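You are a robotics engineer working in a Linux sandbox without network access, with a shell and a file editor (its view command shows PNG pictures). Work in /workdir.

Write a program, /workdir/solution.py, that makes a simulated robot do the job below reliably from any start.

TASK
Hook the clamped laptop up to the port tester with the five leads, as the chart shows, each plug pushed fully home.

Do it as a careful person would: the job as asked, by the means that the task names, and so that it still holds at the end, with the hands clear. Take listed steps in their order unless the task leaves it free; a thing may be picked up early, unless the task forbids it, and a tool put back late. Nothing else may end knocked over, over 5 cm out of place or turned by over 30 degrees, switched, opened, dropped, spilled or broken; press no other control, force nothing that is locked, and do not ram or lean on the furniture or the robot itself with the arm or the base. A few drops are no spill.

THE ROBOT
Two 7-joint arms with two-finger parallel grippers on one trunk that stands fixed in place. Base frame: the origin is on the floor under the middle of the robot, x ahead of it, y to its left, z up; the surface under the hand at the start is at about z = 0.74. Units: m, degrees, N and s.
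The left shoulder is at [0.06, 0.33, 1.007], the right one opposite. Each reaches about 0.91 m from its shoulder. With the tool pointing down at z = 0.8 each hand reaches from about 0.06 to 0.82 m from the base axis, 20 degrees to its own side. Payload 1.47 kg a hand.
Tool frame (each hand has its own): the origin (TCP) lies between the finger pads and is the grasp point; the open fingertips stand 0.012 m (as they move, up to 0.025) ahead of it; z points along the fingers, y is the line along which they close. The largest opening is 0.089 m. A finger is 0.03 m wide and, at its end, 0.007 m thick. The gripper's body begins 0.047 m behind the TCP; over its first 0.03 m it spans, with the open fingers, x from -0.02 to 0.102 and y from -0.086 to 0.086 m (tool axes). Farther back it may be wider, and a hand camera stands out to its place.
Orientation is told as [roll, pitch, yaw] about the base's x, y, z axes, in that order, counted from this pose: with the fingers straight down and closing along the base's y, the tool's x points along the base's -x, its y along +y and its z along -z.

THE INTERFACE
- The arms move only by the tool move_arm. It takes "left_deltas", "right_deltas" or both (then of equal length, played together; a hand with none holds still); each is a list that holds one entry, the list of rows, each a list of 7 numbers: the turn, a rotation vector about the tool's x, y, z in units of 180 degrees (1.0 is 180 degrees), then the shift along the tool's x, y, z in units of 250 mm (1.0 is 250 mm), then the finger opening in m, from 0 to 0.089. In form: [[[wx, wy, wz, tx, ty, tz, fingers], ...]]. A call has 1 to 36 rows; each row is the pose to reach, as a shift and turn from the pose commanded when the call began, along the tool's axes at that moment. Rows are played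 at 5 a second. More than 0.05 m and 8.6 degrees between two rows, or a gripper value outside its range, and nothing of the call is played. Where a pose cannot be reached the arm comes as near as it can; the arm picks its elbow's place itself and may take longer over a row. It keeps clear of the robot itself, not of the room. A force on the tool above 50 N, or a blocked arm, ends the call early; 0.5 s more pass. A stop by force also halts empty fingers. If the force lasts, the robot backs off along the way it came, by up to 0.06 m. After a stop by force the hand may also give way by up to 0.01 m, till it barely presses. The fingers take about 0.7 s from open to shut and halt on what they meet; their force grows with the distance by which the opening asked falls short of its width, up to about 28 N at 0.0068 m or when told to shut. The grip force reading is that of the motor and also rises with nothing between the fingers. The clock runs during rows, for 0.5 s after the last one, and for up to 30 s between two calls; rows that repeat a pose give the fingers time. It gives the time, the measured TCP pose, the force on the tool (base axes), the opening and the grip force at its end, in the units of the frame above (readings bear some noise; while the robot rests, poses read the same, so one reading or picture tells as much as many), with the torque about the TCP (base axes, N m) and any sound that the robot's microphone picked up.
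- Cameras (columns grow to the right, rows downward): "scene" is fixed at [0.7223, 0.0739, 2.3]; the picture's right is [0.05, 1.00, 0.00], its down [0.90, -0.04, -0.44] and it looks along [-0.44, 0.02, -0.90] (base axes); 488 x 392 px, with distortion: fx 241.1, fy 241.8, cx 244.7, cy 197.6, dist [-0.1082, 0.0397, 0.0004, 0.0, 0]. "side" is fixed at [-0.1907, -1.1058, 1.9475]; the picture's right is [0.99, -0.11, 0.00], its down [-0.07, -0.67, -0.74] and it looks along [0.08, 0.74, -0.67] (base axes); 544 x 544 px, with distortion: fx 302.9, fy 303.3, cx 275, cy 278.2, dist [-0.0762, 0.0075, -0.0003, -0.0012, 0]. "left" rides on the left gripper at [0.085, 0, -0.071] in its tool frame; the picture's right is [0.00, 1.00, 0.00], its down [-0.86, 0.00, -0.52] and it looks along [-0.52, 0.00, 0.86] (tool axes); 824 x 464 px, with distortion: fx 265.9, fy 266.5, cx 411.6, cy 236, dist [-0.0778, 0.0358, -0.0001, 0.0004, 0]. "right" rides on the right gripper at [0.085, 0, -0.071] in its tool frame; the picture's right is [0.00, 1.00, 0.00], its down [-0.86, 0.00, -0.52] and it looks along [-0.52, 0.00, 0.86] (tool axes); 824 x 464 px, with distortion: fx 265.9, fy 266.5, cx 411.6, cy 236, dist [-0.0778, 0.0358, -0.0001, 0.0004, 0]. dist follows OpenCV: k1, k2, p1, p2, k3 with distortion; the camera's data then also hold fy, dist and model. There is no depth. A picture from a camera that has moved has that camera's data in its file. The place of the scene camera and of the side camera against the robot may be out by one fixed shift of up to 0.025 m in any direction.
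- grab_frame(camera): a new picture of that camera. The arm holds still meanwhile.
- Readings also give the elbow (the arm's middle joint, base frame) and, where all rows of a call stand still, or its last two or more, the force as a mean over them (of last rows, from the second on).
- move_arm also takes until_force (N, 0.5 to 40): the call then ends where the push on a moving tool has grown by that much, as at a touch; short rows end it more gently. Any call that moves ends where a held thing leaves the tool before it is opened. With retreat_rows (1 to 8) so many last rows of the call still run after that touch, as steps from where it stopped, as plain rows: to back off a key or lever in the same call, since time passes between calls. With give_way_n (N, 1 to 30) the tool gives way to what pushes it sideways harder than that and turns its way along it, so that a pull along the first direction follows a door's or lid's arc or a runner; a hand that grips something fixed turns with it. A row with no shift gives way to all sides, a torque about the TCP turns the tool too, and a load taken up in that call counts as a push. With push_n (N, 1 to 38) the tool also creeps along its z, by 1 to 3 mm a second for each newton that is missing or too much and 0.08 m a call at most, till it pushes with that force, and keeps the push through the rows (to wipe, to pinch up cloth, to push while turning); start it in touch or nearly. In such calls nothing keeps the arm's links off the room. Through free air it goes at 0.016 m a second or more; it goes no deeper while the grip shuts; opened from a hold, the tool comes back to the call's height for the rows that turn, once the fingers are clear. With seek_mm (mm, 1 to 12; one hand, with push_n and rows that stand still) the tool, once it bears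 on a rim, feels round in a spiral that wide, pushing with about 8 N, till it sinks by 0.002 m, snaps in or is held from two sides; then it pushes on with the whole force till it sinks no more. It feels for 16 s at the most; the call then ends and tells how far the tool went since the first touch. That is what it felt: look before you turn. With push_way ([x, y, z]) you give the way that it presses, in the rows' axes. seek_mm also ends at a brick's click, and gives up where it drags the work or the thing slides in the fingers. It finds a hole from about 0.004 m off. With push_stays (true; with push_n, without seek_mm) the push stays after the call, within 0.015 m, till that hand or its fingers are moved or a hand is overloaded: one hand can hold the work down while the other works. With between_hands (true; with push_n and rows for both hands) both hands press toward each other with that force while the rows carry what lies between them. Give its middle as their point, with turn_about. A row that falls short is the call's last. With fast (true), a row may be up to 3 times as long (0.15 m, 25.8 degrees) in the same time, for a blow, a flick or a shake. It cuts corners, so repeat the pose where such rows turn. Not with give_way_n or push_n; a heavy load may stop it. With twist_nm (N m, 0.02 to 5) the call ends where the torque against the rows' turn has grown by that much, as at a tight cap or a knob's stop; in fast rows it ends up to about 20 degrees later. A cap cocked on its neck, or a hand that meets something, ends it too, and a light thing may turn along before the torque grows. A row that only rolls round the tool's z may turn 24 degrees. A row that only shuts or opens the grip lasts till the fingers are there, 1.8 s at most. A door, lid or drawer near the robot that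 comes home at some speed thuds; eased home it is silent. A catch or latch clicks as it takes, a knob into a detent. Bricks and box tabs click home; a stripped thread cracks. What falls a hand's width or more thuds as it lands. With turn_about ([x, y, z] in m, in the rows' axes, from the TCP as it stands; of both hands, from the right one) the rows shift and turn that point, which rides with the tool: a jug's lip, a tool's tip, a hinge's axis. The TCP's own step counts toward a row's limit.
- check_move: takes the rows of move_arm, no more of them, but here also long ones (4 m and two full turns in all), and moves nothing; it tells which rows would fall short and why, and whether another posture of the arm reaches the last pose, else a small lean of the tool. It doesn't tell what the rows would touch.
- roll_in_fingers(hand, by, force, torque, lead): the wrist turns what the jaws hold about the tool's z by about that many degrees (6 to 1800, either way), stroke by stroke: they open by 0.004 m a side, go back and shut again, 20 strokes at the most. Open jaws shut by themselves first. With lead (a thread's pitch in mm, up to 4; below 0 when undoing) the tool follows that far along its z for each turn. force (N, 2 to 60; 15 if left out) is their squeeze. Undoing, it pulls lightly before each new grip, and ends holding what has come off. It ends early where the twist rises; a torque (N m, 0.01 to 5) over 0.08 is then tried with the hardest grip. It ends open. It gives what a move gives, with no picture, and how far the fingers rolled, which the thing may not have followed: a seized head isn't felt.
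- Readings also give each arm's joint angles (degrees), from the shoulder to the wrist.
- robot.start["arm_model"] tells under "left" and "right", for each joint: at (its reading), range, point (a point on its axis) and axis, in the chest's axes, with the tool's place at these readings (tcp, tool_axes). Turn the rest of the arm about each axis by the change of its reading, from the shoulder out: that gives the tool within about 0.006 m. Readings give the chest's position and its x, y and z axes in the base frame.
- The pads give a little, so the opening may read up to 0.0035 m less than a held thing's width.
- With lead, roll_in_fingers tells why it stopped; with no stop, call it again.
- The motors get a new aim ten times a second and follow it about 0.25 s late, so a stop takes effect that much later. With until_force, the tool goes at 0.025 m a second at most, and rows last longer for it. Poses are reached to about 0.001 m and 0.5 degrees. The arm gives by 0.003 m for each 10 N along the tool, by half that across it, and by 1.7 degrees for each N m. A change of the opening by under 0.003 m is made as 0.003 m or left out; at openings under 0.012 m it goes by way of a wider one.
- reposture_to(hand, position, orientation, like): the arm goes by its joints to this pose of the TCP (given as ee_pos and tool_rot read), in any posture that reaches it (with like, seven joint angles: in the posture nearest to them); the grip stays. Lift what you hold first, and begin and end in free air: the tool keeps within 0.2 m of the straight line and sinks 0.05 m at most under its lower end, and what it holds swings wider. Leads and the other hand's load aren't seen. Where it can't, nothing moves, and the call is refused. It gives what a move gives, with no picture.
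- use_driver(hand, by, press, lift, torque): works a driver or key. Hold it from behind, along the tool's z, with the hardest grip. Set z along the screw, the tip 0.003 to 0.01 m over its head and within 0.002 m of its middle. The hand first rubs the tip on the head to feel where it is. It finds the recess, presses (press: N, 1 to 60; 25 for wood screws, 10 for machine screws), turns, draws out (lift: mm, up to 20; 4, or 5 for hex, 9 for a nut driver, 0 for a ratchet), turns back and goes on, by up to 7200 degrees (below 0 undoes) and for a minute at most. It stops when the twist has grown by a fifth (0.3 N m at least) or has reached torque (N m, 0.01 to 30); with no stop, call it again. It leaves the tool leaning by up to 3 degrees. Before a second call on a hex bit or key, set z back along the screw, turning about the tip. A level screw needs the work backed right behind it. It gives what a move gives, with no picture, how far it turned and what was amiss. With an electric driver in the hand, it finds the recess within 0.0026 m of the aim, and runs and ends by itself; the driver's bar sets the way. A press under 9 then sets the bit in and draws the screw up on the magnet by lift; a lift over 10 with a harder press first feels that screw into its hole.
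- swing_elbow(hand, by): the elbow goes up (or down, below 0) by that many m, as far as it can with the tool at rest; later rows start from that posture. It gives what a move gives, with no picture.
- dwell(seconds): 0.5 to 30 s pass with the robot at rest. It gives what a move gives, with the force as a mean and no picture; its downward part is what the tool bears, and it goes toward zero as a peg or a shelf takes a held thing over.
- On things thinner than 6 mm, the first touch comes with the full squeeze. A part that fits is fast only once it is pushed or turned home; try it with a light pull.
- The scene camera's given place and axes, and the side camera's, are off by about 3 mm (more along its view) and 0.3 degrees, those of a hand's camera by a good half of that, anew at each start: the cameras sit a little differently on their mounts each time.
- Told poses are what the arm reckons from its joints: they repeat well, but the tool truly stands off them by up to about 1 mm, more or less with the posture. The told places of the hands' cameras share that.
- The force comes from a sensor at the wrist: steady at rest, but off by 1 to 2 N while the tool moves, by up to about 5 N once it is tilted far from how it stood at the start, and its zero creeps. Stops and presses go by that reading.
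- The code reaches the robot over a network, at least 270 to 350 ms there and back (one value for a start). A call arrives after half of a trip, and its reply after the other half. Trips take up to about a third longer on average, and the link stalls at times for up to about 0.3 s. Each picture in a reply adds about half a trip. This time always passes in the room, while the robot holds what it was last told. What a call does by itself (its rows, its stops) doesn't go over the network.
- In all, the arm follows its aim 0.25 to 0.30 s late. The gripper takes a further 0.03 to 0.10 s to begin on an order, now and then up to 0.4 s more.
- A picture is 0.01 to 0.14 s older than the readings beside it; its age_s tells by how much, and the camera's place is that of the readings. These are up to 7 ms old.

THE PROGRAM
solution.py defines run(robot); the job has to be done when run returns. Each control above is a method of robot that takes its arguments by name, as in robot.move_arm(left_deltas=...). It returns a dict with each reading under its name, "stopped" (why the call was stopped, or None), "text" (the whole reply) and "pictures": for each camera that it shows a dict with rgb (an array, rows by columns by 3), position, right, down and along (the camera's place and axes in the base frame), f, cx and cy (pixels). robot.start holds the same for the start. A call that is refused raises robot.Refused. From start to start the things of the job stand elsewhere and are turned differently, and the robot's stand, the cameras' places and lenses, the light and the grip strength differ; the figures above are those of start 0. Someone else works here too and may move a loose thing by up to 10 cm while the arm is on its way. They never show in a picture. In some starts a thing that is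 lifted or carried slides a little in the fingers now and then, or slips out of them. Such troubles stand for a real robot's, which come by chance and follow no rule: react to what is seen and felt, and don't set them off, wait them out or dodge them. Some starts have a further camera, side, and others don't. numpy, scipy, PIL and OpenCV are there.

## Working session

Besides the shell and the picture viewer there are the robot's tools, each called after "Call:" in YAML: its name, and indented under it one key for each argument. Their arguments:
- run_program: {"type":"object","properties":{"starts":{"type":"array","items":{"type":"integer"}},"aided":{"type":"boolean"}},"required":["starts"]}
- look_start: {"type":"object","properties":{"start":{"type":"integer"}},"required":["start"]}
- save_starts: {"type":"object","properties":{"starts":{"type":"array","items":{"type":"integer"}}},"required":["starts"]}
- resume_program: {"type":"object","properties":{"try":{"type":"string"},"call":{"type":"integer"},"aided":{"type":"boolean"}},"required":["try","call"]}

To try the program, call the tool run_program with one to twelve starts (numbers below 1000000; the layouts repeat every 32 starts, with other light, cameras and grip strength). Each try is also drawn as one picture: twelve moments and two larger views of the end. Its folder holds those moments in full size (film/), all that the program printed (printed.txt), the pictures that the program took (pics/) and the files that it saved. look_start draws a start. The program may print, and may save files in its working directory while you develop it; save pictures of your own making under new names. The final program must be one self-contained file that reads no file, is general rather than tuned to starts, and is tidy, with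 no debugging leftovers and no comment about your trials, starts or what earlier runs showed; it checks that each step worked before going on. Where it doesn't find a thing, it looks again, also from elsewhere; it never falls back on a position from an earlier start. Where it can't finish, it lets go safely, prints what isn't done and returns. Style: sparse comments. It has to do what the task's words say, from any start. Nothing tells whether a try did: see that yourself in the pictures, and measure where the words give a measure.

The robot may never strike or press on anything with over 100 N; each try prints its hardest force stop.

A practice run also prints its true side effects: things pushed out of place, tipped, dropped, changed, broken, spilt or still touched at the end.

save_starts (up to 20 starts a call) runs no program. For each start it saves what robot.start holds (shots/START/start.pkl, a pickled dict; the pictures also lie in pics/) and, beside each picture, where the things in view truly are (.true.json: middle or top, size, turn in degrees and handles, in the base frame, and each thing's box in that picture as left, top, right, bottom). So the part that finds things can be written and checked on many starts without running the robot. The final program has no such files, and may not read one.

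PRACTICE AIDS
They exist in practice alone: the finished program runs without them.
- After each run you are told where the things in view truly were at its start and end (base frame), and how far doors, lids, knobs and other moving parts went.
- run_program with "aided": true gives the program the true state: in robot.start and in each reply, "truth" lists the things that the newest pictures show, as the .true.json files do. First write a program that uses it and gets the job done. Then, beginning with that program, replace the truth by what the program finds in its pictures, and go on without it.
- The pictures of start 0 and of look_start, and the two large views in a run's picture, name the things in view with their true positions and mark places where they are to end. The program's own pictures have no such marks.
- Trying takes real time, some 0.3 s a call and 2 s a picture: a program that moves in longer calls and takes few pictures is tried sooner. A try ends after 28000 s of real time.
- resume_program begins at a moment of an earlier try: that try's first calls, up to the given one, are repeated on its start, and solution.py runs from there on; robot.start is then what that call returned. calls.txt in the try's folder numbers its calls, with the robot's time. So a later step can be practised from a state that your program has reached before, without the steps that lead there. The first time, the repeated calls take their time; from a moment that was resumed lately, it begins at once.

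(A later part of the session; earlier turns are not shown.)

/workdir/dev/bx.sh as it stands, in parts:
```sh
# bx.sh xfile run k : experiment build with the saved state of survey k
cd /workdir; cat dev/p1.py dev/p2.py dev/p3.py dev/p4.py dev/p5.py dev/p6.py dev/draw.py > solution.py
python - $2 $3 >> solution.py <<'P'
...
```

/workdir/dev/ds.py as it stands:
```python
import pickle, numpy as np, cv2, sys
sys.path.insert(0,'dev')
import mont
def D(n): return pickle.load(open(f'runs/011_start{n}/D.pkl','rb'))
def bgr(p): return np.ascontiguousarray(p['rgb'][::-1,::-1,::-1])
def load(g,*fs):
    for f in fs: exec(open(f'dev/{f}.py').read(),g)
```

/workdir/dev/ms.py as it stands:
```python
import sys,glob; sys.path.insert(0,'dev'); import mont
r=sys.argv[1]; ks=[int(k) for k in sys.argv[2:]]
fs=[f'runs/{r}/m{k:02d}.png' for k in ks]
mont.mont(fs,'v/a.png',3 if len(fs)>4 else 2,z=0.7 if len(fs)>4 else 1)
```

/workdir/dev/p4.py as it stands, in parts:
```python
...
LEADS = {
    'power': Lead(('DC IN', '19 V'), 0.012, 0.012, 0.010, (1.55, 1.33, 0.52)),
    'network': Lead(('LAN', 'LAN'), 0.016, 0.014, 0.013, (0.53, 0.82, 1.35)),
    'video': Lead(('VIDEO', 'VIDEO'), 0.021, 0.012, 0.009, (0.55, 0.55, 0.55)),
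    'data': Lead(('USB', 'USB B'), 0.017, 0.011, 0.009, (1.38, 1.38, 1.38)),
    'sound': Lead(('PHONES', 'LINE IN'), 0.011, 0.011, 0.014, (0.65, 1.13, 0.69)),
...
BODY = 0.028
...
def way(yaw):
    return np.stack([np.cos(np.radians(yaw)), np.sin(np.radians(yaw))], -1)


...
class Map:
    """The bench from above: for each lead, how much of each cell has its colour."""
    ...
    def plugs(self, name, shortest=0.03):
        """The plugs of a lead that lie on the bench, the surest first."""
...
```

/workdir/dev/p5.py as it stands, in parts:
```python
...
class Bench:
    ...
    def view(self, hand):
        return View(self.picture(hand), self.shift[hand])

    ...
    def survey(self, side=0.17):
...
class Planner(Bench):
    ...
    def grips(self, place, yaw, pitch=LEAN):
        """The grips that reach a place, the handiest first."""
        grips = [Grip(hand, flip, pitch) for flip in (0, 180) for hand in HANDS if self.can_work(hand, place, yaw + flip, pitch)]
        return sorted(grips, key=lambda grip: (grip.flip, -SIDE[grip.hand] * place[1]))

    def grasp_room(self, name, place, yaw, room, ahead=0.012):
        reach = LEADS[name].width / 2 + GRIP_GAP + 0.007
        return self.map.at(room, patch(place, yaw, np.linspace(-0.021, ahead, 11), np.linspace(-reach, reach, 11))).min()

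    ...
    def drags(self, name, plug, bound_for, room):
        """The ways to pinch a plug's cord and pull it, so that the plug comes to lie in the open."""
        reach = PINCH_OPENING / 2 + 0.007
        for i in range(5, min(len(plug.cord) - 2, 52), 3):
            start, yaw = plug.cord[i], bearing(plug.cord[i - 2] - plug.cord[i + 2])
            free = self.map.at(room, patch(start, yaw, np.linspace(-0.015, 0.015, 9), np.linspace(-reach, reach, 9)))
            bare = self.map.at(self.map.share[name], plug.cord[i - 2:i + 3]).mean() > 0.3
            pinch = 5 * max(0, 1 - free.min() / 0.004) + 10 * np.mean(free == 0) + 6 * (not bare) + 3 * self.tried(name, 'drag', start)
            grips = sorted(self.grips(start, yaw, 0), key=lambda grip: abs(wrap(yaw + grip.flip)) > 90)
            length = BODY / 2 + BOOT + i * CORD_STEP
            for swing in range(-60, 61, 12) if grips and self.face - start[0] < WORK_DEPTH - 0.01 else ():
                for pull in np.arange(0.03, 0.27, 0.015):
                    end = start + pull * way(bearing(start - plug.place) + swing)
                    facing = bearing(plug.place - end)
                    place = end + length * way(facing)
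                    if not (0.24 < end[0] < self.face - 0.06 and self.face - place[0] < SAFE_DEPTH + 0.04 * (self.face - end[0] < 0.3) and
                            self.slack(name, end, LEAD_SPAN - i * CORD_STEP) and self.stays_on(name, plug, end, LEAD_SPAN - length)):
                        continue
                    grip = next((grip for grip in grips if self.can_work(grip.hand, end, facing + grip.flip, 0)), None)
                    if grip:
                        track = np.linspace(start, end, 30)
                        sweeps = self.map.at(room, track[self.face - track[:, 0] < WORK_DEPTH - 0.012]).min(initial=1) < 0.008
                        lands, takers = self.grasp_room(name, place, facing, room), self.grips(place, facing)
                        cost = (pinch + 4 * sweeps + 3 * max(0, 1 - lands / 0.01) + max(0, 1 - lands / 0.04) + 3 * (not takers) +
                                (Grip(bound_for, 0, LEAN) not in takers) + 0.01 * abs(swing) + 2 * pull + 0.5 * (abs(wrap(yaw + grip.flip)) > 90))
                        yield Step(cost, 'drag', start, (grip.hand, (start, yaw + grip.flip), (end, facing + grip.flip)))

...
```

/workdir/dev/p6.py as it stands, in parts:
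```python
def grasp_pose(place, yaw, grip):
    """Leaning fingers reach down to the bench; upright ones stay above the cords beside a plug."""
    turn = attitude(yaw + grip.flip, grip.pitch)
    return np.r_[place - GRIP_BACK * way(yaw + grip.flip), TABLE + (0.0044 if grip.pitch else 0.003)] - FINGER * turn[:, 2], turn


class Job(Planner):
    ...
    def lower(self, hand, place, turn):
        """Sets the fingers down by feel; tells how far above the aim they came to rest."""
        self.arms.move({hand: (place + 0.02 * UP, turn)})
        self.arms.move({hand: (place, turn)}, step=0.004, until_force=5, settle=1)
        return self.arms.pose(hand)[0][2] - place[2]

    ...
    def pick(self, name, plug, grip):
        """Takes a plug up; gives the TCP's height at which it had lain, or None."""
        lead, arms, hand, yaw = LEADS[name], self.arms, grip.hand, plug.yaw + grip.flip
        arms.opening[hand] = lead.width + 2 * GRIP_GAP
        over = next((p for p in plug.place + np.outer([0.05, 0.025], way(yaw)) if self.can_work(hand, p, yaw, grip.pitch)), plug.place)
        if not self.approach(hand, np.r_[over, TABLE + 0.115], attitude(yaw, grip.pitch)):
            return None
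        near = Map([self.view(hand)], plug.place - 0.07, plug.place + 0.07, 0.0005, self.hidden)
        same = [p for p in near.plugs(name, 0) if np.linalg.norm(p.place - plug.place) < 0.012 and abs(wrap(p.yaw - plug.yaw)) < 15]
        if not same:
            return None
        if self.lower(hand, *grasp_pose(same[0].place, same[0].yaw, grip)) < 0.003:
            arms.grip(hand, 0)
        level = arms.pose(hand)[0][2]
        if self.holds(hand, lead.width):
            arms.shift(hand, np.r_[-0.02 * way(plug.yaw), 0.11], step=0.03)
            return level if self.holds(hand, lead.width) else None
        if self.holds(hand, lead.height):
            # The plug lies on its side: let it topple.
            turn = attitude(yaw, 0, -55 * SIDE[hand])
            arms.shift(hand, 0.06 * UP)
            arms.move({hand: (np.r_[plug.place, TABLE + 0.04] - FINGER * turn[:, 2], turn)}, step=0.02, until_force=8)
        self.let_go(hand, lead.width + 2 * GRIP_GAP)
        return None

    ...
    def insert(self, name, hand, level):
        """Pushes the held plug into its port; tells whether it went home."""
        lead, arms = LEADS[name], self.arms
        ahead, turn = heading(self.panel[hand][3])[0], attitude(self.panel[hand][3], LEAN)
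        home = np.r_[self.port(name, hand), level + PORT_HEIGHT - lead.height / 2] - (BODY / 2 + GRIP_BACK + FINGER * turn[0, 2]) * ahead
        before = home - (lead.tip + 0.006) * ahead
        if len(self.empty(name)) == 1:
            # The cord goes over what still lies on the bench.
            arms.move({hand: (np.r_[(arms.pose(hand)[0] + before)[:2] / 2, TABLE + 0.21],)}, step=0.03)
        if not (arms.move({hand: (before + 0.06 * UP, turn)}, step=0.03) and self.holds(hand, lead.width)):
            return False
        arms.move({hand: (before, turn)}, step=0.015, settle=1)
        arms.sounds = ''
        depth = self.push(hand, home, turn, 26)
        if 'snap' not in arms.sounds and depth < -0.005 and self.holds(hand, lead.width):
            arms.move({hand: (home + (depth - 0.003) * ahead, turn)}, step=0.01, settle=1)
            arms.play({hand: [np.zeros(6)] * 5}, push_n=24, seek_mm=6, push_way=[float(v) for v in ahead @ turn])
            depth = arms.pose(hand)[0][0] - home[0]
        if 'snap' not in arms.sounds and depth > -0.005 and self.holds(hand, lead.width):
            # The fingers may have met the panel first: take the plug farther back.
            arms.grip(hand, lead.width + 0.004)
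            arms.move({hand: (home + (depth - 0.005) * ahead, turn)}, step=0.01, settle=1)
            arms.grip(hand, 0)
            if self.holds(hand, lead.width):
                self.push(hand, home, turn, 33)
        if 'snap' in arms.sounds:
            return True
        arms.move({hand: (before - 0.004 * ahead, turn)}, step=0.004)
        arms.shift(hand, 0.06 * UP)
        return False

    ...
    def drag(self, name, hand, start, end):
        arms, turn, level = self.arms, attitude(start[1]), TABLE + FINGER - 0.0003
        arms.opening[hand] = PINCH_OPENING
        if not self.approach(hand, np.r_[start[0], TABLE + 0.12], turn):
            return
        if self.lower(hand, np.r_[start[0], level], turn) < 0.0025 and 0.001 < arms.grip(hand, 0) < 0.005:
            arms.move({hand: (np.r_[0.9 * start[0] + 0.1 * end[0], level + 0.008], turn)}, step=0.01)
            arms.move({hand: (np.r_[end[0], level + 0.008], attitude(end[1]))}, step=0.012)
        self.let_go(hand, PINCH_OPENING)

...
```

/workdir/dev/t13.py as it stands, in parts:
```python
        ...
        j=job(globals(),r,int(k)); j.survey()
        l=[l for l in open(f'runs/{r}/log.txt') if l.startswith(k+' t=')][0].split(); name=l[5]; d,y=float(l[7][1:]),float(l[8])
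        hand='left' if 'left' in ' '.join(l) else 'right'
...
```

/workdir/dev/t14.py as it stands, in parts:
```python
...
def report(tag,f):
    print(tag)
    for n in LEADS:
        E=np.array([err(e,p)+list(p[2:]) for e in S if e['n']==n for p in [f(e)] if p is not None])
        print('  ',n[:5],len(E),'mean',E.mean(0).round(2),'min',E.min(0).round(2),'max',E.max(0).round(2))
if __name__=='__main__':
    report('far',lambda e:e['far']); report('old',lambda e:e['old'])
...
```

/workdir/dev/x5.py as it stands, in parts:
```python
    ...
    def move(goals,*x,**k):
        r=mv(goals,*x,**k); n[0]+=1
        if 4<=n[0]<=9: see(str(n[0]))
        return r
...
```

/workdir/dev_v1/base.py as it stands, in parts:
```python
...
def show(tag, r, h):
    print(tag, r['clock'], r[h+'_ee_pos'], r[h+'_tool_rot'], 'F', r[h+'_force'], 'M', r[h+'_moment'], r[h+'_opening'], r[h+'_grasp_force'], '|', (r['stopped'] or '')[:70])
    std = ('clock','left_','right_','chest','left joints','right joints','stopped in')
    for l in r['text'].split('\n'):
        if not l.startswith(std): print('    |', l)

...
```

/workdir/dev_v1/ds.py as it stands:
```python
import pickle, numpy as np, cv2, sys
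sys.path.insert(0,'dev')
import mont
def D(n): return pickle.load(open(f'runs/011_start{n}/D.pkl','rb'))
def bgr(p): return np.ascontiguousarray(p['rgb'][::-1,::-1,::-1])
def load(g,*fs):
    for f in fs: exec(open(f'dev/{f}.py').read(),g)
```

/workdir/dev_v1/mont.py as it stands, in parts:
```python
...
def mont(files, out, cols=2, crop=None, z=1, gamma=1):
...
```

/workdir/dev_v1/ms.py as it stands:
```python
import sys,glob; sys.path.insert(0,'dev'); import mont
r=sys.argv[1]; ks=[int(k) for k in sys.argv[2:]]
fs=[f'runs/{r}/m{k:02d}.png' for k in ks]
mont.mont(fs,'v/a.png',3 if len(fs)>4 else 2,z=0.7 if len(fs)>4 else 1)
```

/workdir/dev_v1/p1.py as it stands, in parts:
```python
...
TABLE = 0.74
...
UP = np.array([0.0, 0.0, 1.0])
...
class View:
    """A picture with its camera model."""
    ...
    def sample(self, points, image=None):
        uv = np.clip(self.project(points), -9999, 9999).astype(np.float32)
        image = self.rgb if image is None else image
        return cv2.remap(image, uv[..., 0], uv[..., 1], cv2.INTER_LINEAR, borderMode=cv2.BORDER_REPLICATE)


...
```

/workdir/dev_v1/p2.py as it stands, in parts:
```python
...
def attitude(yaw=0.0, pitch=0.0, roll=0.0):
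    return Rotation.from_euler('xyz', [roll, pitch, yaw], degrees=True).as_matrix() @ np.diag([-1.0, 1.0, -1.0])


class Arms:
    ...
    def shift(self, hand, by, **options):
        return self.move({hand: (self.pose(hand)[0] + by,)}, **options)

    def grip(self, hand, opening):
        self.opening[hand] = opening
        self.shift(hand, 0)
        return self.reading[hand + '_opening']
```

View /workdir/v/a.png

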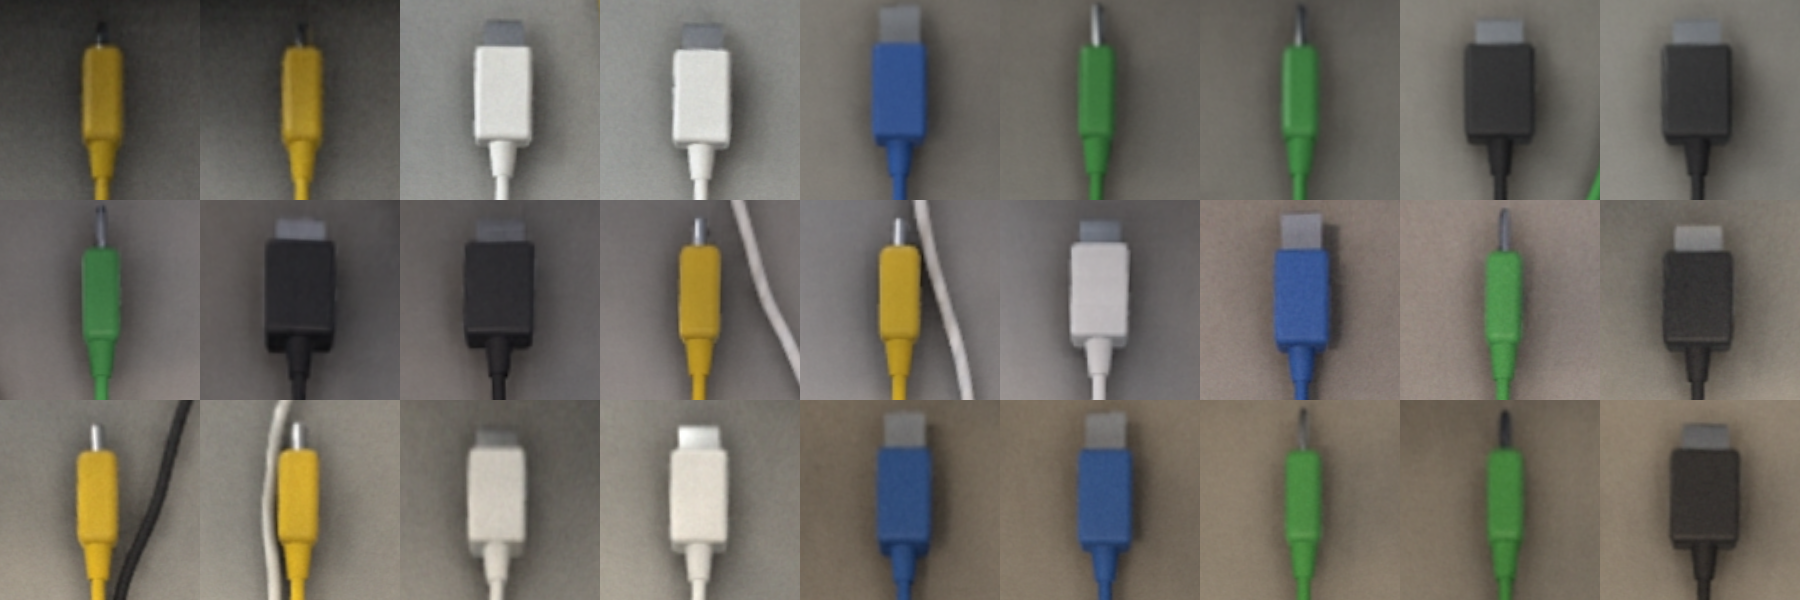

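View /workdir/v/b.png

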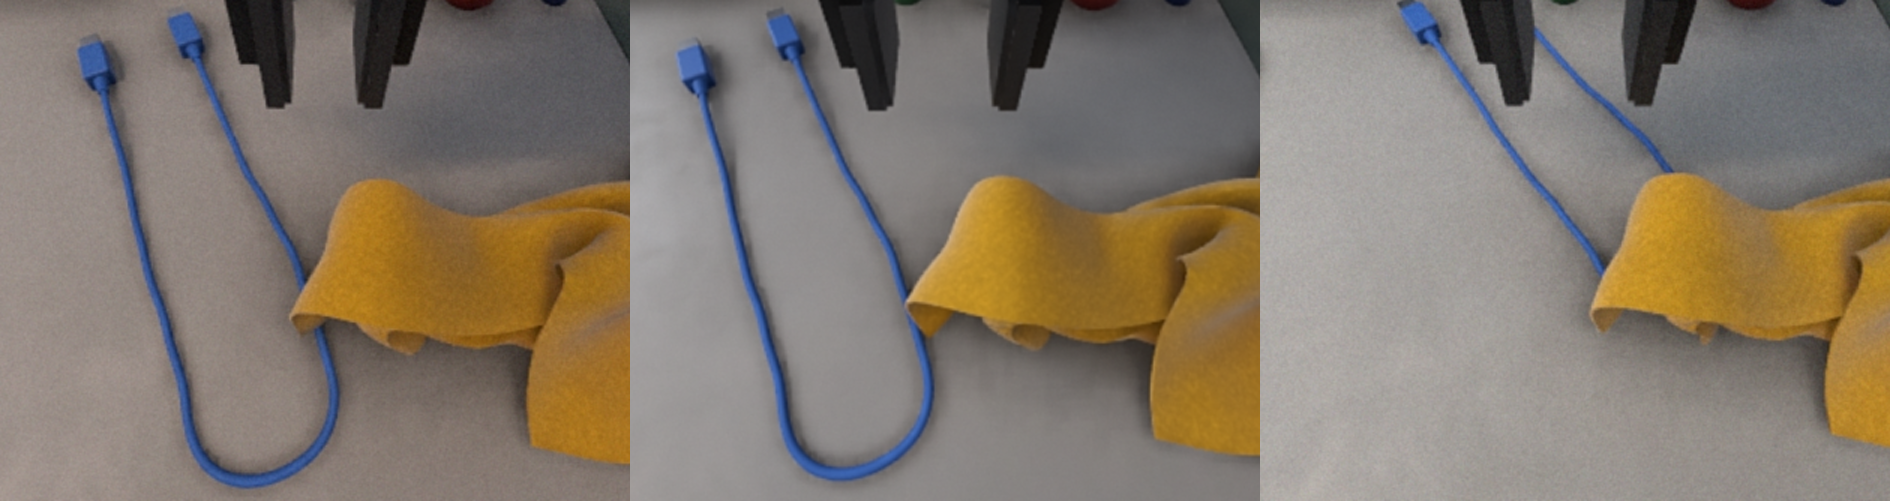

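```bash
cd /workdir && cat dev/rp.py && cat > dev/t15.py <<'E'
import sys; sys.path.insert(0,'dev')
from t14 import *
def fit_plug(view, name, place, yaw, REACH=0.0008, RZ=None, CAP=0.5):
    lead = LEADS[name]
    tint = np.log(lead.tint)
    hue = tint - tint.mean() * (tint.std() > 0.01)
    tone = np.log(view.rgb + 5) @ (hue / (hue @ hue)).astype(np.float32)
    half, side, top = BODY / 2, lead.width / 2, lead.height - 0.0004
    eye = (view.origin[:2] - place) @ np.array([way(yaw), way(yaw + 90)]).T
    rear = top if name == 'data' else 0.001
    edges = [((half, -0.8 * side, top), (half, 0.8 * side, top), (1, 0, 0))]
    for s in (1, -1):
        z = top if s * eye[1] < side else 0.001
        edges += [((-0.8 * half, s * side, z), (0.8 * half, s * side, z), (0, s, 0))]
        edges += [((-half, s * 0.9 * side, rear), (-half, s * 0.0045, rear), (-1, 0, 0))]
    points = np.concatenate([np.linspace(a, b, 12) for a, b, _ in edges])
    out = np.repeat([e[2] for e in edges], 12, 0)
    wts=np.repeat([1,1,.5,1,.5],12)
    def contrast(poses, reach):
        axes = np.stack([way(poses[:, 2]), way(poses[:, 2] + 90)], 1)
        def at(p):
            return view.sample(np.dstack([poses[:, None, :2] + p[:, :2] @ axes, np.tile(TABLE + p[:, 2], (len(poses), 1))]), tone)
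        return np.tanh((at(points - reach * out) - at(points + reach * out))/CAP)@wts/wts.sum()
    pose = np.r_[place, yaw]
    cube = np.mgrid[-10:11, -6:7, -4:5].reshape(3, -1).T
    for step, reach in ((0.001, 0.0012), (0.0002, REACH)):
        tries = pose + np.c_[step * cube[:, :2] @ [way(yaw), way(yaw + 90)], 2000 * step * cube[:, 2]]
        sc = contrast(tries, reach); pose = tries[sc.argmax()]
    return pose[:2], pose[2], sc.max()
if __name__=='__main__':
  report('old',lambda e:e['old'])
  for cap in (0.5,1,3):
    report('new %s'%cap,lambda e:fit_plug(View(e['pic'],e['shift']),e['n'],*e['far'],CAP=cap))
E
python dev/t15.py
```

```text
import sys,json,pickle,glob,time; sys.path.insert(0,'dev')
from ds import *
def pic(r,n,h):
    g=[int(l.split()[0]) for l in open(f'runs/{r}/calls.txt') if 'grab' in l]
    fs=sorted((f[:-4] for f in glob.glob(f'runs/{r}/pics/*.png') if '/000_' not in f),key=lambda f:int(f.split('/')[-1].split('_')[0]))
    f=fs[next(i for i,c in enumerate(g) if c>=n)]; assert f.endswith(h),f; p=json.load(open(f+'.json')); p['rgb']=cv2.imread(f+'.png')[...,::-1]; return p
class R: start={}
def job(g,r,k):
    s=pickle.load(open(f'runs/{r}/s{k:02d}.pkl','rb')); j=g['Job'](R())
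    j.shift,j.panel,j.filled=s['shift'],s['panel'],set(s['filled']); j.history=[(n,g['Step'](0,k,p,())) for n,k,p in s.get('history',[])]
    j.arms.move=lambda *a,**k:True; j.step_back=lambda *a,**k:None; j.picture=lambda h:pic(r,s['pics'][h],h); j.call=s['call']
    return j
def parts(g): load(g,'p1','p2','p3','p4','p5','p6','draw'); np.set_printoptions(precision=3,suppress=True,linewidth=200)
old
   power 16 mean [-0.72  0.07 -0.3 ] min [-2.26 -1.3  -1.01] max [0.53 0.83 0.54]
   netwo 9 mean [-0.36 -0.36 -0.59] min [-1.43 -1.91 -1.23] max [0.91 1.03 1.14]
   video 15 mean [-0.46 -0.29 -0.17] min [-1.73 -1.75 -1.39] max [0.73 0.96 1.51]
   data 15 mean [ 3.4  0.3 -0.1] min [-0.36 -0.86 -1.21] max [5.39 1.42 1.67]
   sound 16 mean [-1.04 -0.23 -0.37] min [-2.15 -1.74 -0.99] max [0.21 1.2  0.37]
new 0.5
   power 16 mean [-0.76  0.2  -0.21  0.67] min [-1.98 -1.34 -1.61  0.63] max [1.02 1.08 1.38 0.71]
   netwo 9 mean [-0.5  -0.27 -0.4   0.79] min [-1.7  -1.71 -1.23  0.71] max [0.88 0.85 0.23 0.84]
   video 15 mean [-0.02 -0.11 -0.16  0.82] min [-1.18 -1.48 -1.78  0.65] max [1.2  0.95 0.93 0.9 ]
   data 15 mean [-0.65  0.12  0.03  0.95] min [-1.72 -0.91 -1.42  0.82] max [0.65 0.84 1.82 0.99]
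   sound 16 mean [-1.24 -0.14 -0.1   0.71] min [-2.39 -1.62 -1.54  0.65] max [0.1  1.23 0.58 0.74]
new 1
   power 16 mean [-0.86  0.23 -0.33  0.44] min [-1.98 -1.14 -1.21  0.39] max [0.22 1.07 0.38 0.49]
   netwo 9 mean [-0.39 -0.27 -0.35  0.51] min [-1.7  -1.72 -1.23  0.44] max [0.88 0.86 0.63 0.57]
   video 15 mean [-0.08 -0.09 -0.24  0.56] min [-1.58 -1.48 -1.78  0.41] max [1.   0.94 0.77 0.64]
   data 15 mean [-0.7   0.1   0.03  0.85] min [-1.76 -0.91 -0.74  0.72] max [0.64 0.84 1.21 0.92]
   sound 16 mean [-1.25 -0.14 -0.2   0.49] min [-2.39 -1.62 -1.14  0.43] max [0.1  1.23 0.58 0.52]
new 3
   power 16 mean [-0.86  0.23 -0.36  0.17] min [-2.18 -1.14 -0.97  0.14] max [0.42 1.07 0.38 0.19]
   netwo 9 mean [-0.42 -0.27 -0.26  0.19] min [-1.9  -1.72 -0.89  0.16] max [0.88 0.86 0.63 0.22]
   video 15 mean [-0.22 -0.13 -0.43  0.22] min [-1.68 -1.58 -4.58  0.16] max [1.13 0.93 0.77 0.27]
   data 15 mean [-0.88  0.13 -0.    0.49] min [-1.96 -0.9  -0.63  0.4 ] max [0.44 1.04 0.81 0.55]
   sound 16 mean [-1.24 -0.13 -0.13  0.19] min [-2.39 -1.62 -0.74  0.16] max [0.1  1.23 0.58 0.2 ]
```

```bash
cd /workdir && cat > dev/t16.py <<'E'
import sys; sys.path.insert(0,'dev')
from t15 import *
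ims=[]
for a in sys.argv[1:]:
    r,ks=a.split(':')
    for k in ks.split(','):
        j=job(globals(),r,int(k)); j.survey()
        l=[l for l in open(f'runs/{r}/log.txt') if l.startswith(k+' t=')][0].split(); name=l[5]; d,y=float(l[7][1:]),float(l[8])
        hand='left' if 'left' in ' '.join(l) else 'right'
        plug=min(j.plugs[name],key=lambda p:np.linalg.norm(p.place-[j.face-d,j.middle+y]))
        v=View(pic(r,j.call+1,hand),j.shift[hand])
        c,yaw,sc=fit_plug(v,name,plug.place,plug.yaw)
        g=np.linspace(.03,-.03,240)
        G=c+g[:,None,None]*way(yaw)+g[None,:,None]*way(yaw+90)
        im=np.clip(v.sample(np.dstack([G,np.full((240,240),TABLE+LEADS[name].height)])),0,255).astype(np.uint8)[...,::-1].copy()
        w=int(LEADS[name].width*2000); cv2.rectangle(im,(120-w,120-56),(120+w,120+56),(0,0,255),1)
        cv2.putText(im,r[-7:]+':'+k+' %.2f'%sc,(3,15),0,.5,(0,255,255),1); ims.append(im)
        print(a,k,((c-plug.place)@way(plug.yaw)*1000).round(1),round(yaw-plug.yaw),round(sc,2))
mont.mont(ims,'v/a.png',6)
E
python dev/t16.py 018_start2:0,1,2,19,21 018_start7:1 018_start8:1,8
```

```text
018_start2:0,1,2,19,21 0 3.6 3 0.8
018_start2:0,1,2,19,21 1 1.6 -2 0.86
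018_start2:0,1,2,19,21 2 4.6 2 0.85
018_start2:0,1,2,19,21 19 4.2 7 0.82
018_start2:0,1,2,19,21 21 1.8 6 0.81
018_start7:1 1 0.6 -4 0.79
018_start8:1,8 1 0.6 4 0.84
018_start8:1,8 8 -3.2 -1 0.78
```

View /workdir/v/a.png

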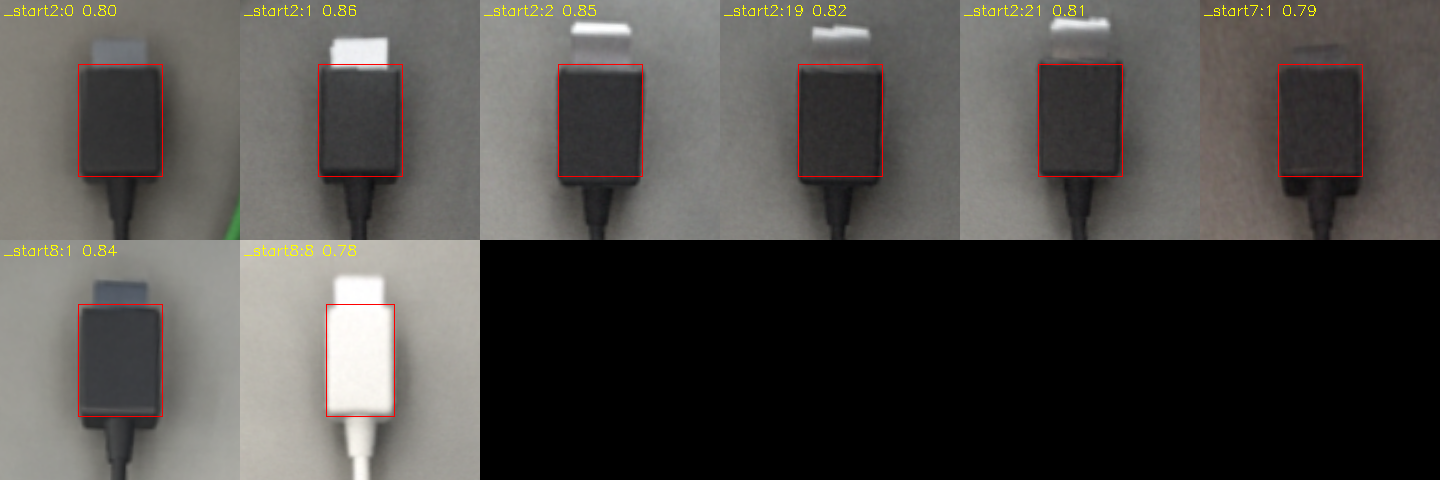

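```bash
cd /workdir && ls runs/018_start2 | head -80 | tr '\n' ' '; echo; head -30 runs/018_start2/log.txt; echo; sed -n 1,200p runs/018_start4/log.txt
```

```text
calls.txt film film.png log.txt m00.png m01.png m02.png m03.png m04.png m05.png m06.png m07.png m08.png m09.png m10.png m11.png m12.png m13.png m14.png m15.png m16.png m17.png m18.png m19.png m20.png m21.png m22.png m23.png m24.png m25.png m26.png m27.png m28.png m29.png m30.png m31.png pics printed.txt s00.pkl s01.pkl s02.pkl s03.pkl s04.pkl s05.pkl s06.pkl s07.pkl s08.pkl s09.pkl s10.pkl s11.pkl s12.pkl s13.pkl s14.pkl s15.pkl s16.pkl s17.pkl s18.pkl s19.pkl s20.pkl s21.pkl s22.pkl s23.pkl s24.pkl s25.pkl s26.pkl s27.pkl s28.pkl s29.pkl s30.pkl s31.pkl solution.py 
  reposture left
  reposture right
0 t=18 call 11 plug_in video c0.2 (0.11 -0.01 4) right
1 t=48 call 25 plug_in video c0.2 (0.14 0.05 54) left
   push 26 [-1.722 -1.996 -8.8  ] None
   push 33 [ 5.478 -0.996 -4.3  ] None
   !! insert failed
   lower rest 0.0085
2 t=97 call 49 plug_in video c0.3 (0.22 0.04 56) left
   push 26 [-4.522 -2.096 -3.7  ] None
   !! opening 0.0
   !! insert failed
3 t=132 call 67 drag video c1.6 right (0.10 0.07 45)>(0.21 -0.01 42)
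4 t=156 call 78 drag video c2.1 left (0.17 0.01 63)>(0.24 -0.01 30)
5 t=176 call 89 drag video c1.9 right (0.25 -0.12 -87)>(0.27 -0.21 -106)
6 t=199 call 100 relay video c3.0 (0.23 -0.06 66) ('left', 0, 0) >(0.23 0.00 35)
   !! opening 0.0231
   !! opening 0.0231
   !! pick failed
  reposture right
7 t=223 call 111 drag video c5.1 right (0.24 -0.17 -86)>(0.24 -0.20 -93)
8 t=243 call 122 drag video c5.5 right (0.24 -0.21 -89)>(0.26 -0.22 -104)
9 t=264 call 133 relay video c3.1 (0.25 -0.12 76) ('left', 0, 0) >(0.23 -0.02 35)
   !! opening 0.0228
   !! opening 0.0228
   !! pick failed
  reposture right
10 t=292 call 144 drag video c6.4 right (0.23 -0.23 -71)>(0.24 -0.25 -90)
11 t=313 call 155 relay video c6.1 (0.24 -0.12 71) ('left', 0, 0) >(0.23 -0.02 35)
   !! opening 0.0237

  reposture left
  reposture right
0 t=20 call 11 plug_in video c0.2 (0.12 0.04 -21) left
1 t=49 call 25 plug_in video c0.2 (0.14 -0.02 -19) right
2 t=81 call 40 plug_in power c0.2 (0.21 0.01 0) right
  reposture right
3 t=112 call 55 drag power c1.1 right (0.21 0.03 65)>(0.25 -0.03 62)
4 t=133 call 66 plug_in power c0.3 (0.23 0.04 80) left
5 t=165 call 81 drag sound c1.2 left (0.29 -0.24 42)>(0.34 -0.27 33)
6 t=188 call 92 plug_in sound c0.2 (0.15 -0.21 32) right
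7 t=221 call 106 plug_in sound c0.3 (0.16 -0.13 49) left
8 t=254 call 121 drag data c1.4 left (0.16 0.17 14)>(0.34 0.12 15)
9 t=278 call 132 drag data c1.3 left (0.25 0.09 32)>(0.35 0.05 17)
10 t=300 call 143 relay data c1.5 (0.23 0.10 24) ('left', 0, -15) >(0.23 0.00 -35)
11 t=326 call 157 plug_in data c0.2 (0.22 0.16 21) left
   push 26 [ 3.54 -0.27 -0.2 ] snap
12 t=354 call 171 plug_in data c0.3 (0.23 -0.01 -81) right
  reposture right
13 t=389 call 187 drag network c4.4 right (0.11 -0.28 -71)>(0.19 -0.17 -56)
14 t=413 call 198 relay network c3.0 (0.20 -0.26 -80) ('right', 0, -15) >(0.23 0.00 35)
15 t=441 call 212 drag network c1.1 right (0.23 -0.02 53)>(0.24 0.01 -73)
   lower rest 0.0177
16 t=456 call 220 drag network c1.1 left (0.26 -0.07 51)>(0.30 -0.13 57)
   lower rest 0.0029
17 t=474 call 228 drag network c1.5 left (0.28 -0.08 -0)>(0.29 -0.15 65)
   lower rest 0.0035
18 t=489 call 236 drag network c1.6 right (0.25 -0.05 3)>(0.30 -0.23 -108)
   lower rest 0.0186
  reposture left
19 t=508 call 245 relay network c3.0 (0.23 -0.03 59) ('right', 0, -15) >(0.23 0.00 35)
   !! opening 0.0144
   !! pick failed
20 t=531 call 257 relay network c3.0 (0.23 -0.05 30) ('right', 0, -15) >(0.23 0.00 35)
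   !! opening 0.014
   !! pick failed
21 t=553 call 269 drag network c4.5 left (0.22 -0.07 54)>(0.16 -0.15 125)
   lower rest 0.0156
22 t=570 call 277 drag network c4.1 right (0.26 -0.09 29)>(0.29 -0.11 33)
23 t=590 call 288 relay network c3.0 (0.25 -0.09 40) ('right', 0, -15) >(0.23 0.00 35)
   !! opening 0.014
   !! pick failed
24 t=612 call 300 drag network c4.1 left (0.27 -0.13 48)>(0.29 -0.16 55)
25 t=633 call 311 relay network c3.0 (0.26 -0.13 65) ('left', 0, -15) >(0.23 0.00 35)
   lower rest 0.0023
   !! opening 0.014
   !! pick failed
  reposture left
26 t=658 call 324 relay network c3.0 (0.22 -0.14 87) ('left', 0, -15) >(0.23 0.00 35)
   !! opening 0.014
   !! pick failed
  reposture left
27 t=684 call 337 drag network c4.1 left (0.24 -0.21 -47)>(0.25 -0.24 72)
   lower rest 0.0035
28 t=701 call 345 drag network c4.1 left (0.21 -0.16 85)>(0.20 -0.19 105)
   lower rest 0.0155
29 t=717 call 353 drag network c4.1 left (0.22 -0.12 70)>(0.23 -0.09 111)
   lower rest 0.0158
30 t=733 call 361 drag network c4.2 left (0.21 -0.10 66)>(0.22 -0.07 95)
31 t=755 call 372 relay network c3.0 (0.19 -0.12 104) ('left', 0, -15) >(0.23 0.00 35)
   !! opening 0.014
   !! pick failed
```

```bash
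cd /workdir && python dev/ms.py 018_start4 0 6 9 10 11 12 13 15 18
```

```text
(no output)
```

```bash
cd /workdir && python dev/ms.py 018_start4 0 5 8 13 14 15 19 23 31
```

```text
(no output)
```

View /workdir/v/a.png

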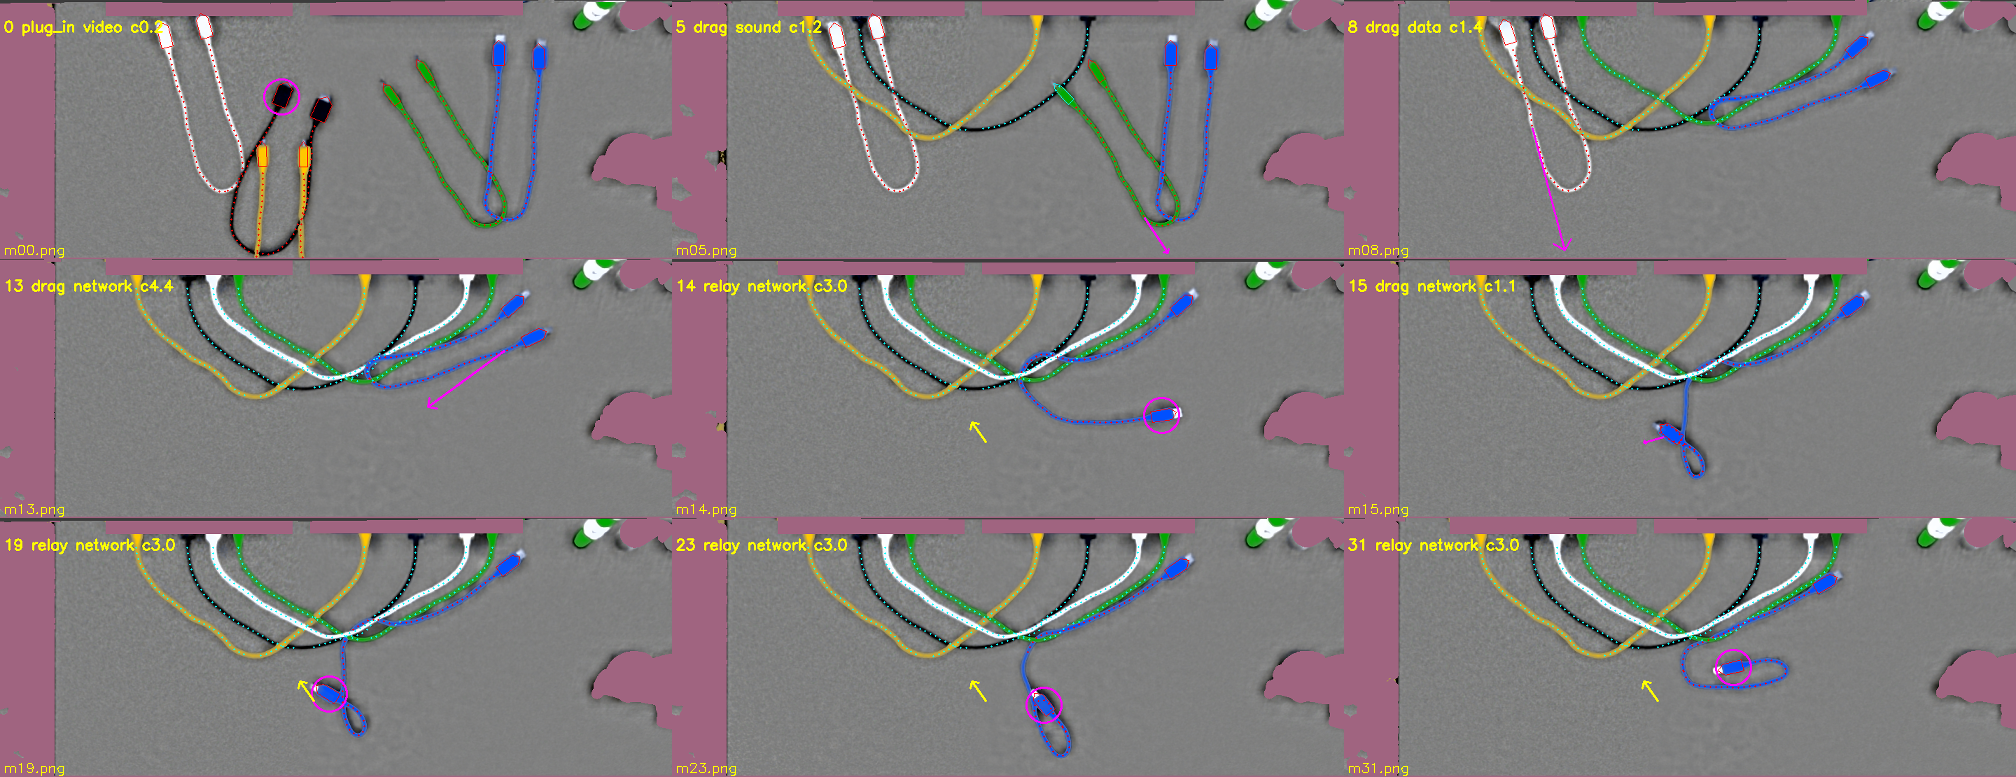

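```bash
cd /workdir && for s in 0 7 9; do echo == $s; grep -v reposture runs/018_start$s/log.txt | cut -d' ' -f1,5- | cut -c1-90; done
```

```text
== 0
0 drag video c2.0 left (0.28 0.03 3)>(0.36 0.21 -41)
1 drag video c2.6 right (0.28 0.13 -46)>(0.29 0.20 -67)
2 relay video c3.0 (0.28 0.03 -48) ('left', 0, 0) >(0.23 -0.01 -35)
3 plug_in video c0.2 (0.23 0.16 11) left
4 drag video c2.0 left (0.28 0.18 58)>(0.25 0.20 92)
5 drag video c2.0 left (0.28 0.16 81)>(0.29 0.19 95)
6 drag video c5.6 left (0.26 0.20 82)>(0.24 0.31 80)
7 plug_in video c0.5 (0.30 0.21 -120) right
8 plug_in power c0.6 (0.08 0.02 -32) right
9 drag power c1.3 left (0.20 0.03 18)>(0.24 0.02 16)
10 drag power c1.6 left (0.21 0.01 39)>(0.32 -0.11 40)
11 plug_in power c0.3 (0.19 0.04 50) left
12 drag sound c1.3 right (0.12 -0.13 13)>(0.27 -0.15 9)
13 drag sound c1.1 right (0.12 -0.19 10)>(0.18 -0.20 10)
14 plug_in sound c0.2 (0.14 -0.19 13) right
15 plug_in sound c0.3 (0.17 -0.11 62) left
16 drag data c1.2 left (0.22 0.23 2)>(0.31 0.22 3)
17 relay data c1.5 (0.15 0.23 3) ('left', 0, -15) >(0.23 0.00 -35)
18 plug_in data c0.2 (0.13 0.28 31) left
 26 [ 2.75  -0.192  0.5  ] snap
19 plug_in data c0.3 (0.23 -0.01 -86) right
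 26 [4.983 0.434 0.   ] snap
20 drag network c1.3 right (0.22 -0.32 10)>(0.28 -0.33 6)
21 relay network c1.5 (0.11 -0.25 10) ('right', 0, -15) >(0.23 0.00 35)
22 plug_in network c0.2 (0.12 -0.30 -33) right
23 plug_in network c0.3 (0.23 0.00 79) left
== 7
0 plug_in video c0.1 (0.04 -0.01 17) right
1 plug_in video c0.1 (0.05 0.05 37) left
 26 [-4.707 -0.008 -1.2  ] None
 33 [-4.407  0.192  0.3  ] snap
2 drag sound c1.4 right (0.26 -0.14 9)>(0.39 -0.17 9)
3 plug_in sound c0.3 (0.23 -0.15 11) right
4 plug_in sound c0.3 (0.20 -0.09 73) left
5 drag data c2.1 left (0.21 0.03 11)>(0.37 -0.16 39)
6 drag data c1.4 left (0.25 -0.05 39)>(0.29 -0.12 54)
7 relay data c3.2 (0.26 0.02 45) ('left', 0, 0) >(0.23 0.04 35)
8 plug_in data c0.3 (0.23 0.04 31) left
 26 [ 2.722 -0.008  0.2  ] snap
9 plug_in data c0.3 (0.22 -0.09 -69) right
10 plug_in power c0.2 (0.14 0.16 9) left
11 plug_in power c0.2 (0.20 -0.02 -80) right
12 drag network c1.2 right (0.10 -0.36 22)>(0.16 -0.39 28)
13 drag network c1.2 right (0.19 -0.41 21)>(0.21 -0.42 29)
14 drag network c1.5 right (0.20 -0.43 17)>(0.23 -0.42 17)
15 relay network c2.5 (0.10 -0.29 22) ('right', 0, -15) >(0.22 -0.03 35)
16 drag network c1.1 right (0.12 -0.38 -50)>(0.14 -0.35 -50)
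17 plug_in network c0.3 (0.11 -0.39 -57) right
18 plug_in network c0.3 (0.22 -0.04 75) left
 thud call 258
 stopped in row 6 (left hand): the held thing left the tool; the commanded pose is now the
 opening 0.0
 insert failed
19 drag network c1.4 left (0.18 -0.06 65)>(0.26 -0.22 64)
20 plug_in network c0.4 (0.22 -0.12 56) left
== 9
0 plug_in sound c0.2 (0.07 -0.05 -18) left
1 plug_in sound c0.2 (0.07 -0.10 -25) right
2 drag video c1.4 left (0.15 0.01 37)>(0.34 -0.04 14)
3 drag video c2.2 right (0.28 -0.12 -3)>(0.30 -0.22 -97)
4 drag video c3.1 left (0.16 -0.15 84)>(0.26 -0.24 61)
5 drag video c1.2 right (0.18 -0.16 33)>(0.25 -0.21 33)
6 drag video c1.1 right (0.24 -0.20 37)>(0.27 -0.23 37)
7 relay video c1.7 (0.27 -0.14 22) ('right', 0, -15) >(0.23 -0.04 35)
8 plug_in video c0.2 (0.20 -0.21 -4) right
9 plug_in video c0.3 (0.22 -0.05 39) left
 26 [-2.607 -0.521  0.2  ] snap
10 drag power c1.7 left (0.15 -0.19 -2)>(0.19 -0.21 56)
11 drag power c1.5 left (0.17 -0.13 68)>(0.25 -0.26 71)
12 drag power c3.9 left (0.14 -0.17 71)>(0.22 -0.27 57)
13 relay power c1.5 (0.19 -0.13 54) ('left', 0, -15) >(0.23 0.00 35)
14 plug_in power c0.2 (0.15 -0.18 -11) right
15 plug_in power c0.3 (0.23 0.01 76) left
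16 relay data c1.5 (0.16 0.20 8) ('left', 0, -15) >(0.23 0.00 -35)
17 plug_in data c0.2 (0.16 0.26 25) left
 26 [ 4.043 -0.521  0.2  ] snap
18 plug_in data c0.3 (0.23 -0.01 -83) right
19 drag network c1.6 right (0.12 -0.28 34)>(0.24 -0.29 14)
20 drag network c1.1 right (0.12 -0.33 24)>(0.16 -0.35 25)
21 drag network c1.2 right (0.15 -0.34 23)>(0.18 -0.35 21)
22 drag network c1.2 right (0.17 -0.35 25)>(0.20 -0.36 22)
23 drag network c1.2 right (0.22 -0.37 21)>(0.25 -0.37 21)
24 relay network c1.6 (0.19 -0.25 33) ('right', 0, -15) >(0.23 -0.02 35)
25 plug_in network c0.3 (0.18 -0.35 -44) right
26 drag network c1.1 left (0.23 -0.06 85)>(0.24 -0.09 81)
27 plug_in network c0.3 (0.23 -0.04 82) left
```

```bash
cd /workdir && cat dev/x5.py | head -30; python - <<'E'
import re
p4=open('dev/p4.py').read()
p4+='''

def fit_plug(view, name, place, yaw):
    """Refines a plug's place and yaw by its edges in a near view; also gives how well they show."""
    lead = LEADS[name]
    tint = np.log(lead.tint)
    hue = tint - tint.mean() * (tint.std() > 0.01)
    tone = np.log(view.rgb + 5) @ (hue / (hue @ hue)).astype(np.float32)
    half, side, top = BODY / 2, lead.width / 2, lead.height - 0.0004
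    # The shaded rear face goes with a dark body, and stands out from a white one.
    rear = top if min(lead.tint) > 1 else 0.001
    edges = [((half, -0.8 * side, top), (half, 0.8 * side, top), (1, 0, 0), 12)]
    for s in (1, -1):
        z = top if s * (view.origin[:2] - place) @ way(yaw + 90) < side else 0.001
        edges += [((-0.8 * half, s * side, z), (0.8 * half, s * side, z), (0, s, 0), 12),
                  ((-half, s * 0.9 * side, rear), (-half, s * 0.0045, rear), (-1, 0, 0), 6)]
    rim = np.concatenate([np.linspace(a, b, count) for a, b, _, count in edges])
    out = np.concatenate([[edge[2]] * edge[3] for edge in edges])
    pose = np.r_[place, yaw]
    cube = np.mgrid[-10:11, -8:9, -6:7].reshape(3, -1).T
    for step, reach in ((0.001, 0.0012), (0.0002, 0.0008)):
        tries = pose + np.c_[step * cube[:, :2] @ [way(yaw), way(yaw + 90)], 2000 * step * cube[:, 2]]
        axes = np.stack([way(tries[:, 2]), way(tries[:, 2] + 90)], 1)
        inner, outer = (view.sample(np.dstack([tries[:, None, :2] + p[:, :2] @ axes, np.tile(TABLE + p[:, 2], (len(tries), 1))]), tone)
                        for p in (rim - reach * out, rim + reach * out))
        scores = np.tanh(2 * (inner - outer)).mean(1)
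        pose = tries[scores.argmax()]
    return pose[:2], pose[2], scores.max()
'''
open('dev/p4.py','w').write(p4)
p6=open('dev/p6.py').read()
a=p6.index("        near = Map(");b=p6.index("            arms.grip(hand, 0)\n        level")
p6=p6[:a]+'''        *lie, contrast = fit_plug(self.view(hand), name, plug.place, plug.yaw)
        if contrast < 0.45:
            return None
        if self.lower(hand, *grasp_pose(*lie, grip)) < 0.003:
'''+p6[b:]
p6=p6.replace("(lead.tip + 0.006) * ahead","(lead.tip + 0.011) * ahead")
p6=p6.replace("TABLE + 0.21],)}, step=0.03)","TABLE + 0.21], turn)}, step=0.03)")
p6=p6.replace('''        arms.move({hand: (before, turn)}, step=0.015, settle=1)
        arms.sounds''','''        if not arms.move({hand: (before, turn)}, step=0.005, until_force=5, settle=1):
            arms.shift(hand, 0.06 * UP - 0.005 * ahead, step=0.02)
            return False
        arms.sounds''')
p6=p6.replace("arms.move({hand: (before - 0.004 * ahead, turn)}, step=0.004)","arms.move({hand: (before, turn)}, step=0.004)")
p6=p6.replace("attitude(end[1]))}, step=0.012)","attitude(end[1]))}, step=0.008, until_force=5)")
open('dev/p6.py','w').write(p6)
p5=open('dev/p5.py').read()
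p5=p5.replace('''                        lands, takers = self.grasp_room(name, place, facing, room), self.grips(place, facing)
''','''                        # The plug tends to end a little short.
                        short = place + 0.02 * way(facing)
                        lands = min(self.grasp_room(name, each, facing, room) for each in (place, short))
                        takers = set(self.grips(place, facing)) & set(self.grips(short, facing))
''')
open('dev/p5.py','w').write(p5)
E
cat dev/x6.py | head -20
```

```text
import pickle
np.set_printoptions(precision=1,suppress=True,linewidth=200)
def restore(robot,s):
    j=Job(robot); j.shift={k:np.array(v) for k,v in s['shift'].items()}; j.panel={k:np.array(v) for k,v in s['panel'].items()}; j.filled=set(map(tuple,s['filled'])); return j
def run(robot):
    j=restore(robot,STATE); a=j.arms; j.survey(); name,step=j.next_step(); plug,hand=step.details
    def see(tag):
        r=robot.grab_frame(camera=hand); p,R=a.pose(hand)
        t=min((t for t in r['truth'] if t['name']==name+' plug'),key=lambda t:np.linalg.norm(np.array(t['centre'])-p))
        print(tag,(np.array(t['centre'])-p)@R*1000,t.get('size'),t.get('yaw'),a.reading[hand+'_opening'],a.reading[hand+'_force'],a.reading[hand+'_grasp_force'],a.reading[hand+'_tool_rot'])
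    mv=a.move; n=[0]
    def move(goals,*x,**k):
        r=mv(goals,*x,**k); n[0]+=1
        if 4<=n[0]<=9: see(str(n[0]))
        return r
    a.move=move
    j.push=lambda *x:1/0
    try: j.plug_in(name,plug,hand)
    except ZeroDivisionError: pass

import pickle
def run(robot):
    j=Job(robot); a=j.arms; j.find_panels(); j.survey(); out=[]
    todo=[(j.grips(p.place,p.yaw),n,p) for n in LEADS for p in j.plugs[n]]
    for g,n,p in sorted(((g[0],n,p) for g,n,p in todo if g),key=lambda t:(t[0].hand,t[2].place[1])):
        yaw=p.yaw+g.flip; a.opening[g.hand]=LEADS[n].width+0.008
        over=next((q for q in p.place+np.outer([0.05,0.025],way(yaw)) if j.can_work(g.hand,q,yaw,g.pitch)),p.place)
        j.approach(g.hand,np.r_[over,TABLE+0.115],attitude(yaw,g.pitch))
        r=robot.grab_frame(camera=g.hand)
        out.append(dict(name=n,plug=tuple(p),hand=g.hand,pic=r['pictures'][g.hand],truth=r['truth']))
    j.approach('right',np.array([j.face-0.17,j.middle-0.42,TABLE+0.12]),attitude(0,0)); robot.grab_frame(camera='right')
    pickle.dump(dict(near=out,shift=j.shift,panel=j.panel),open('N.pkl','wb')); print(len(out))
```

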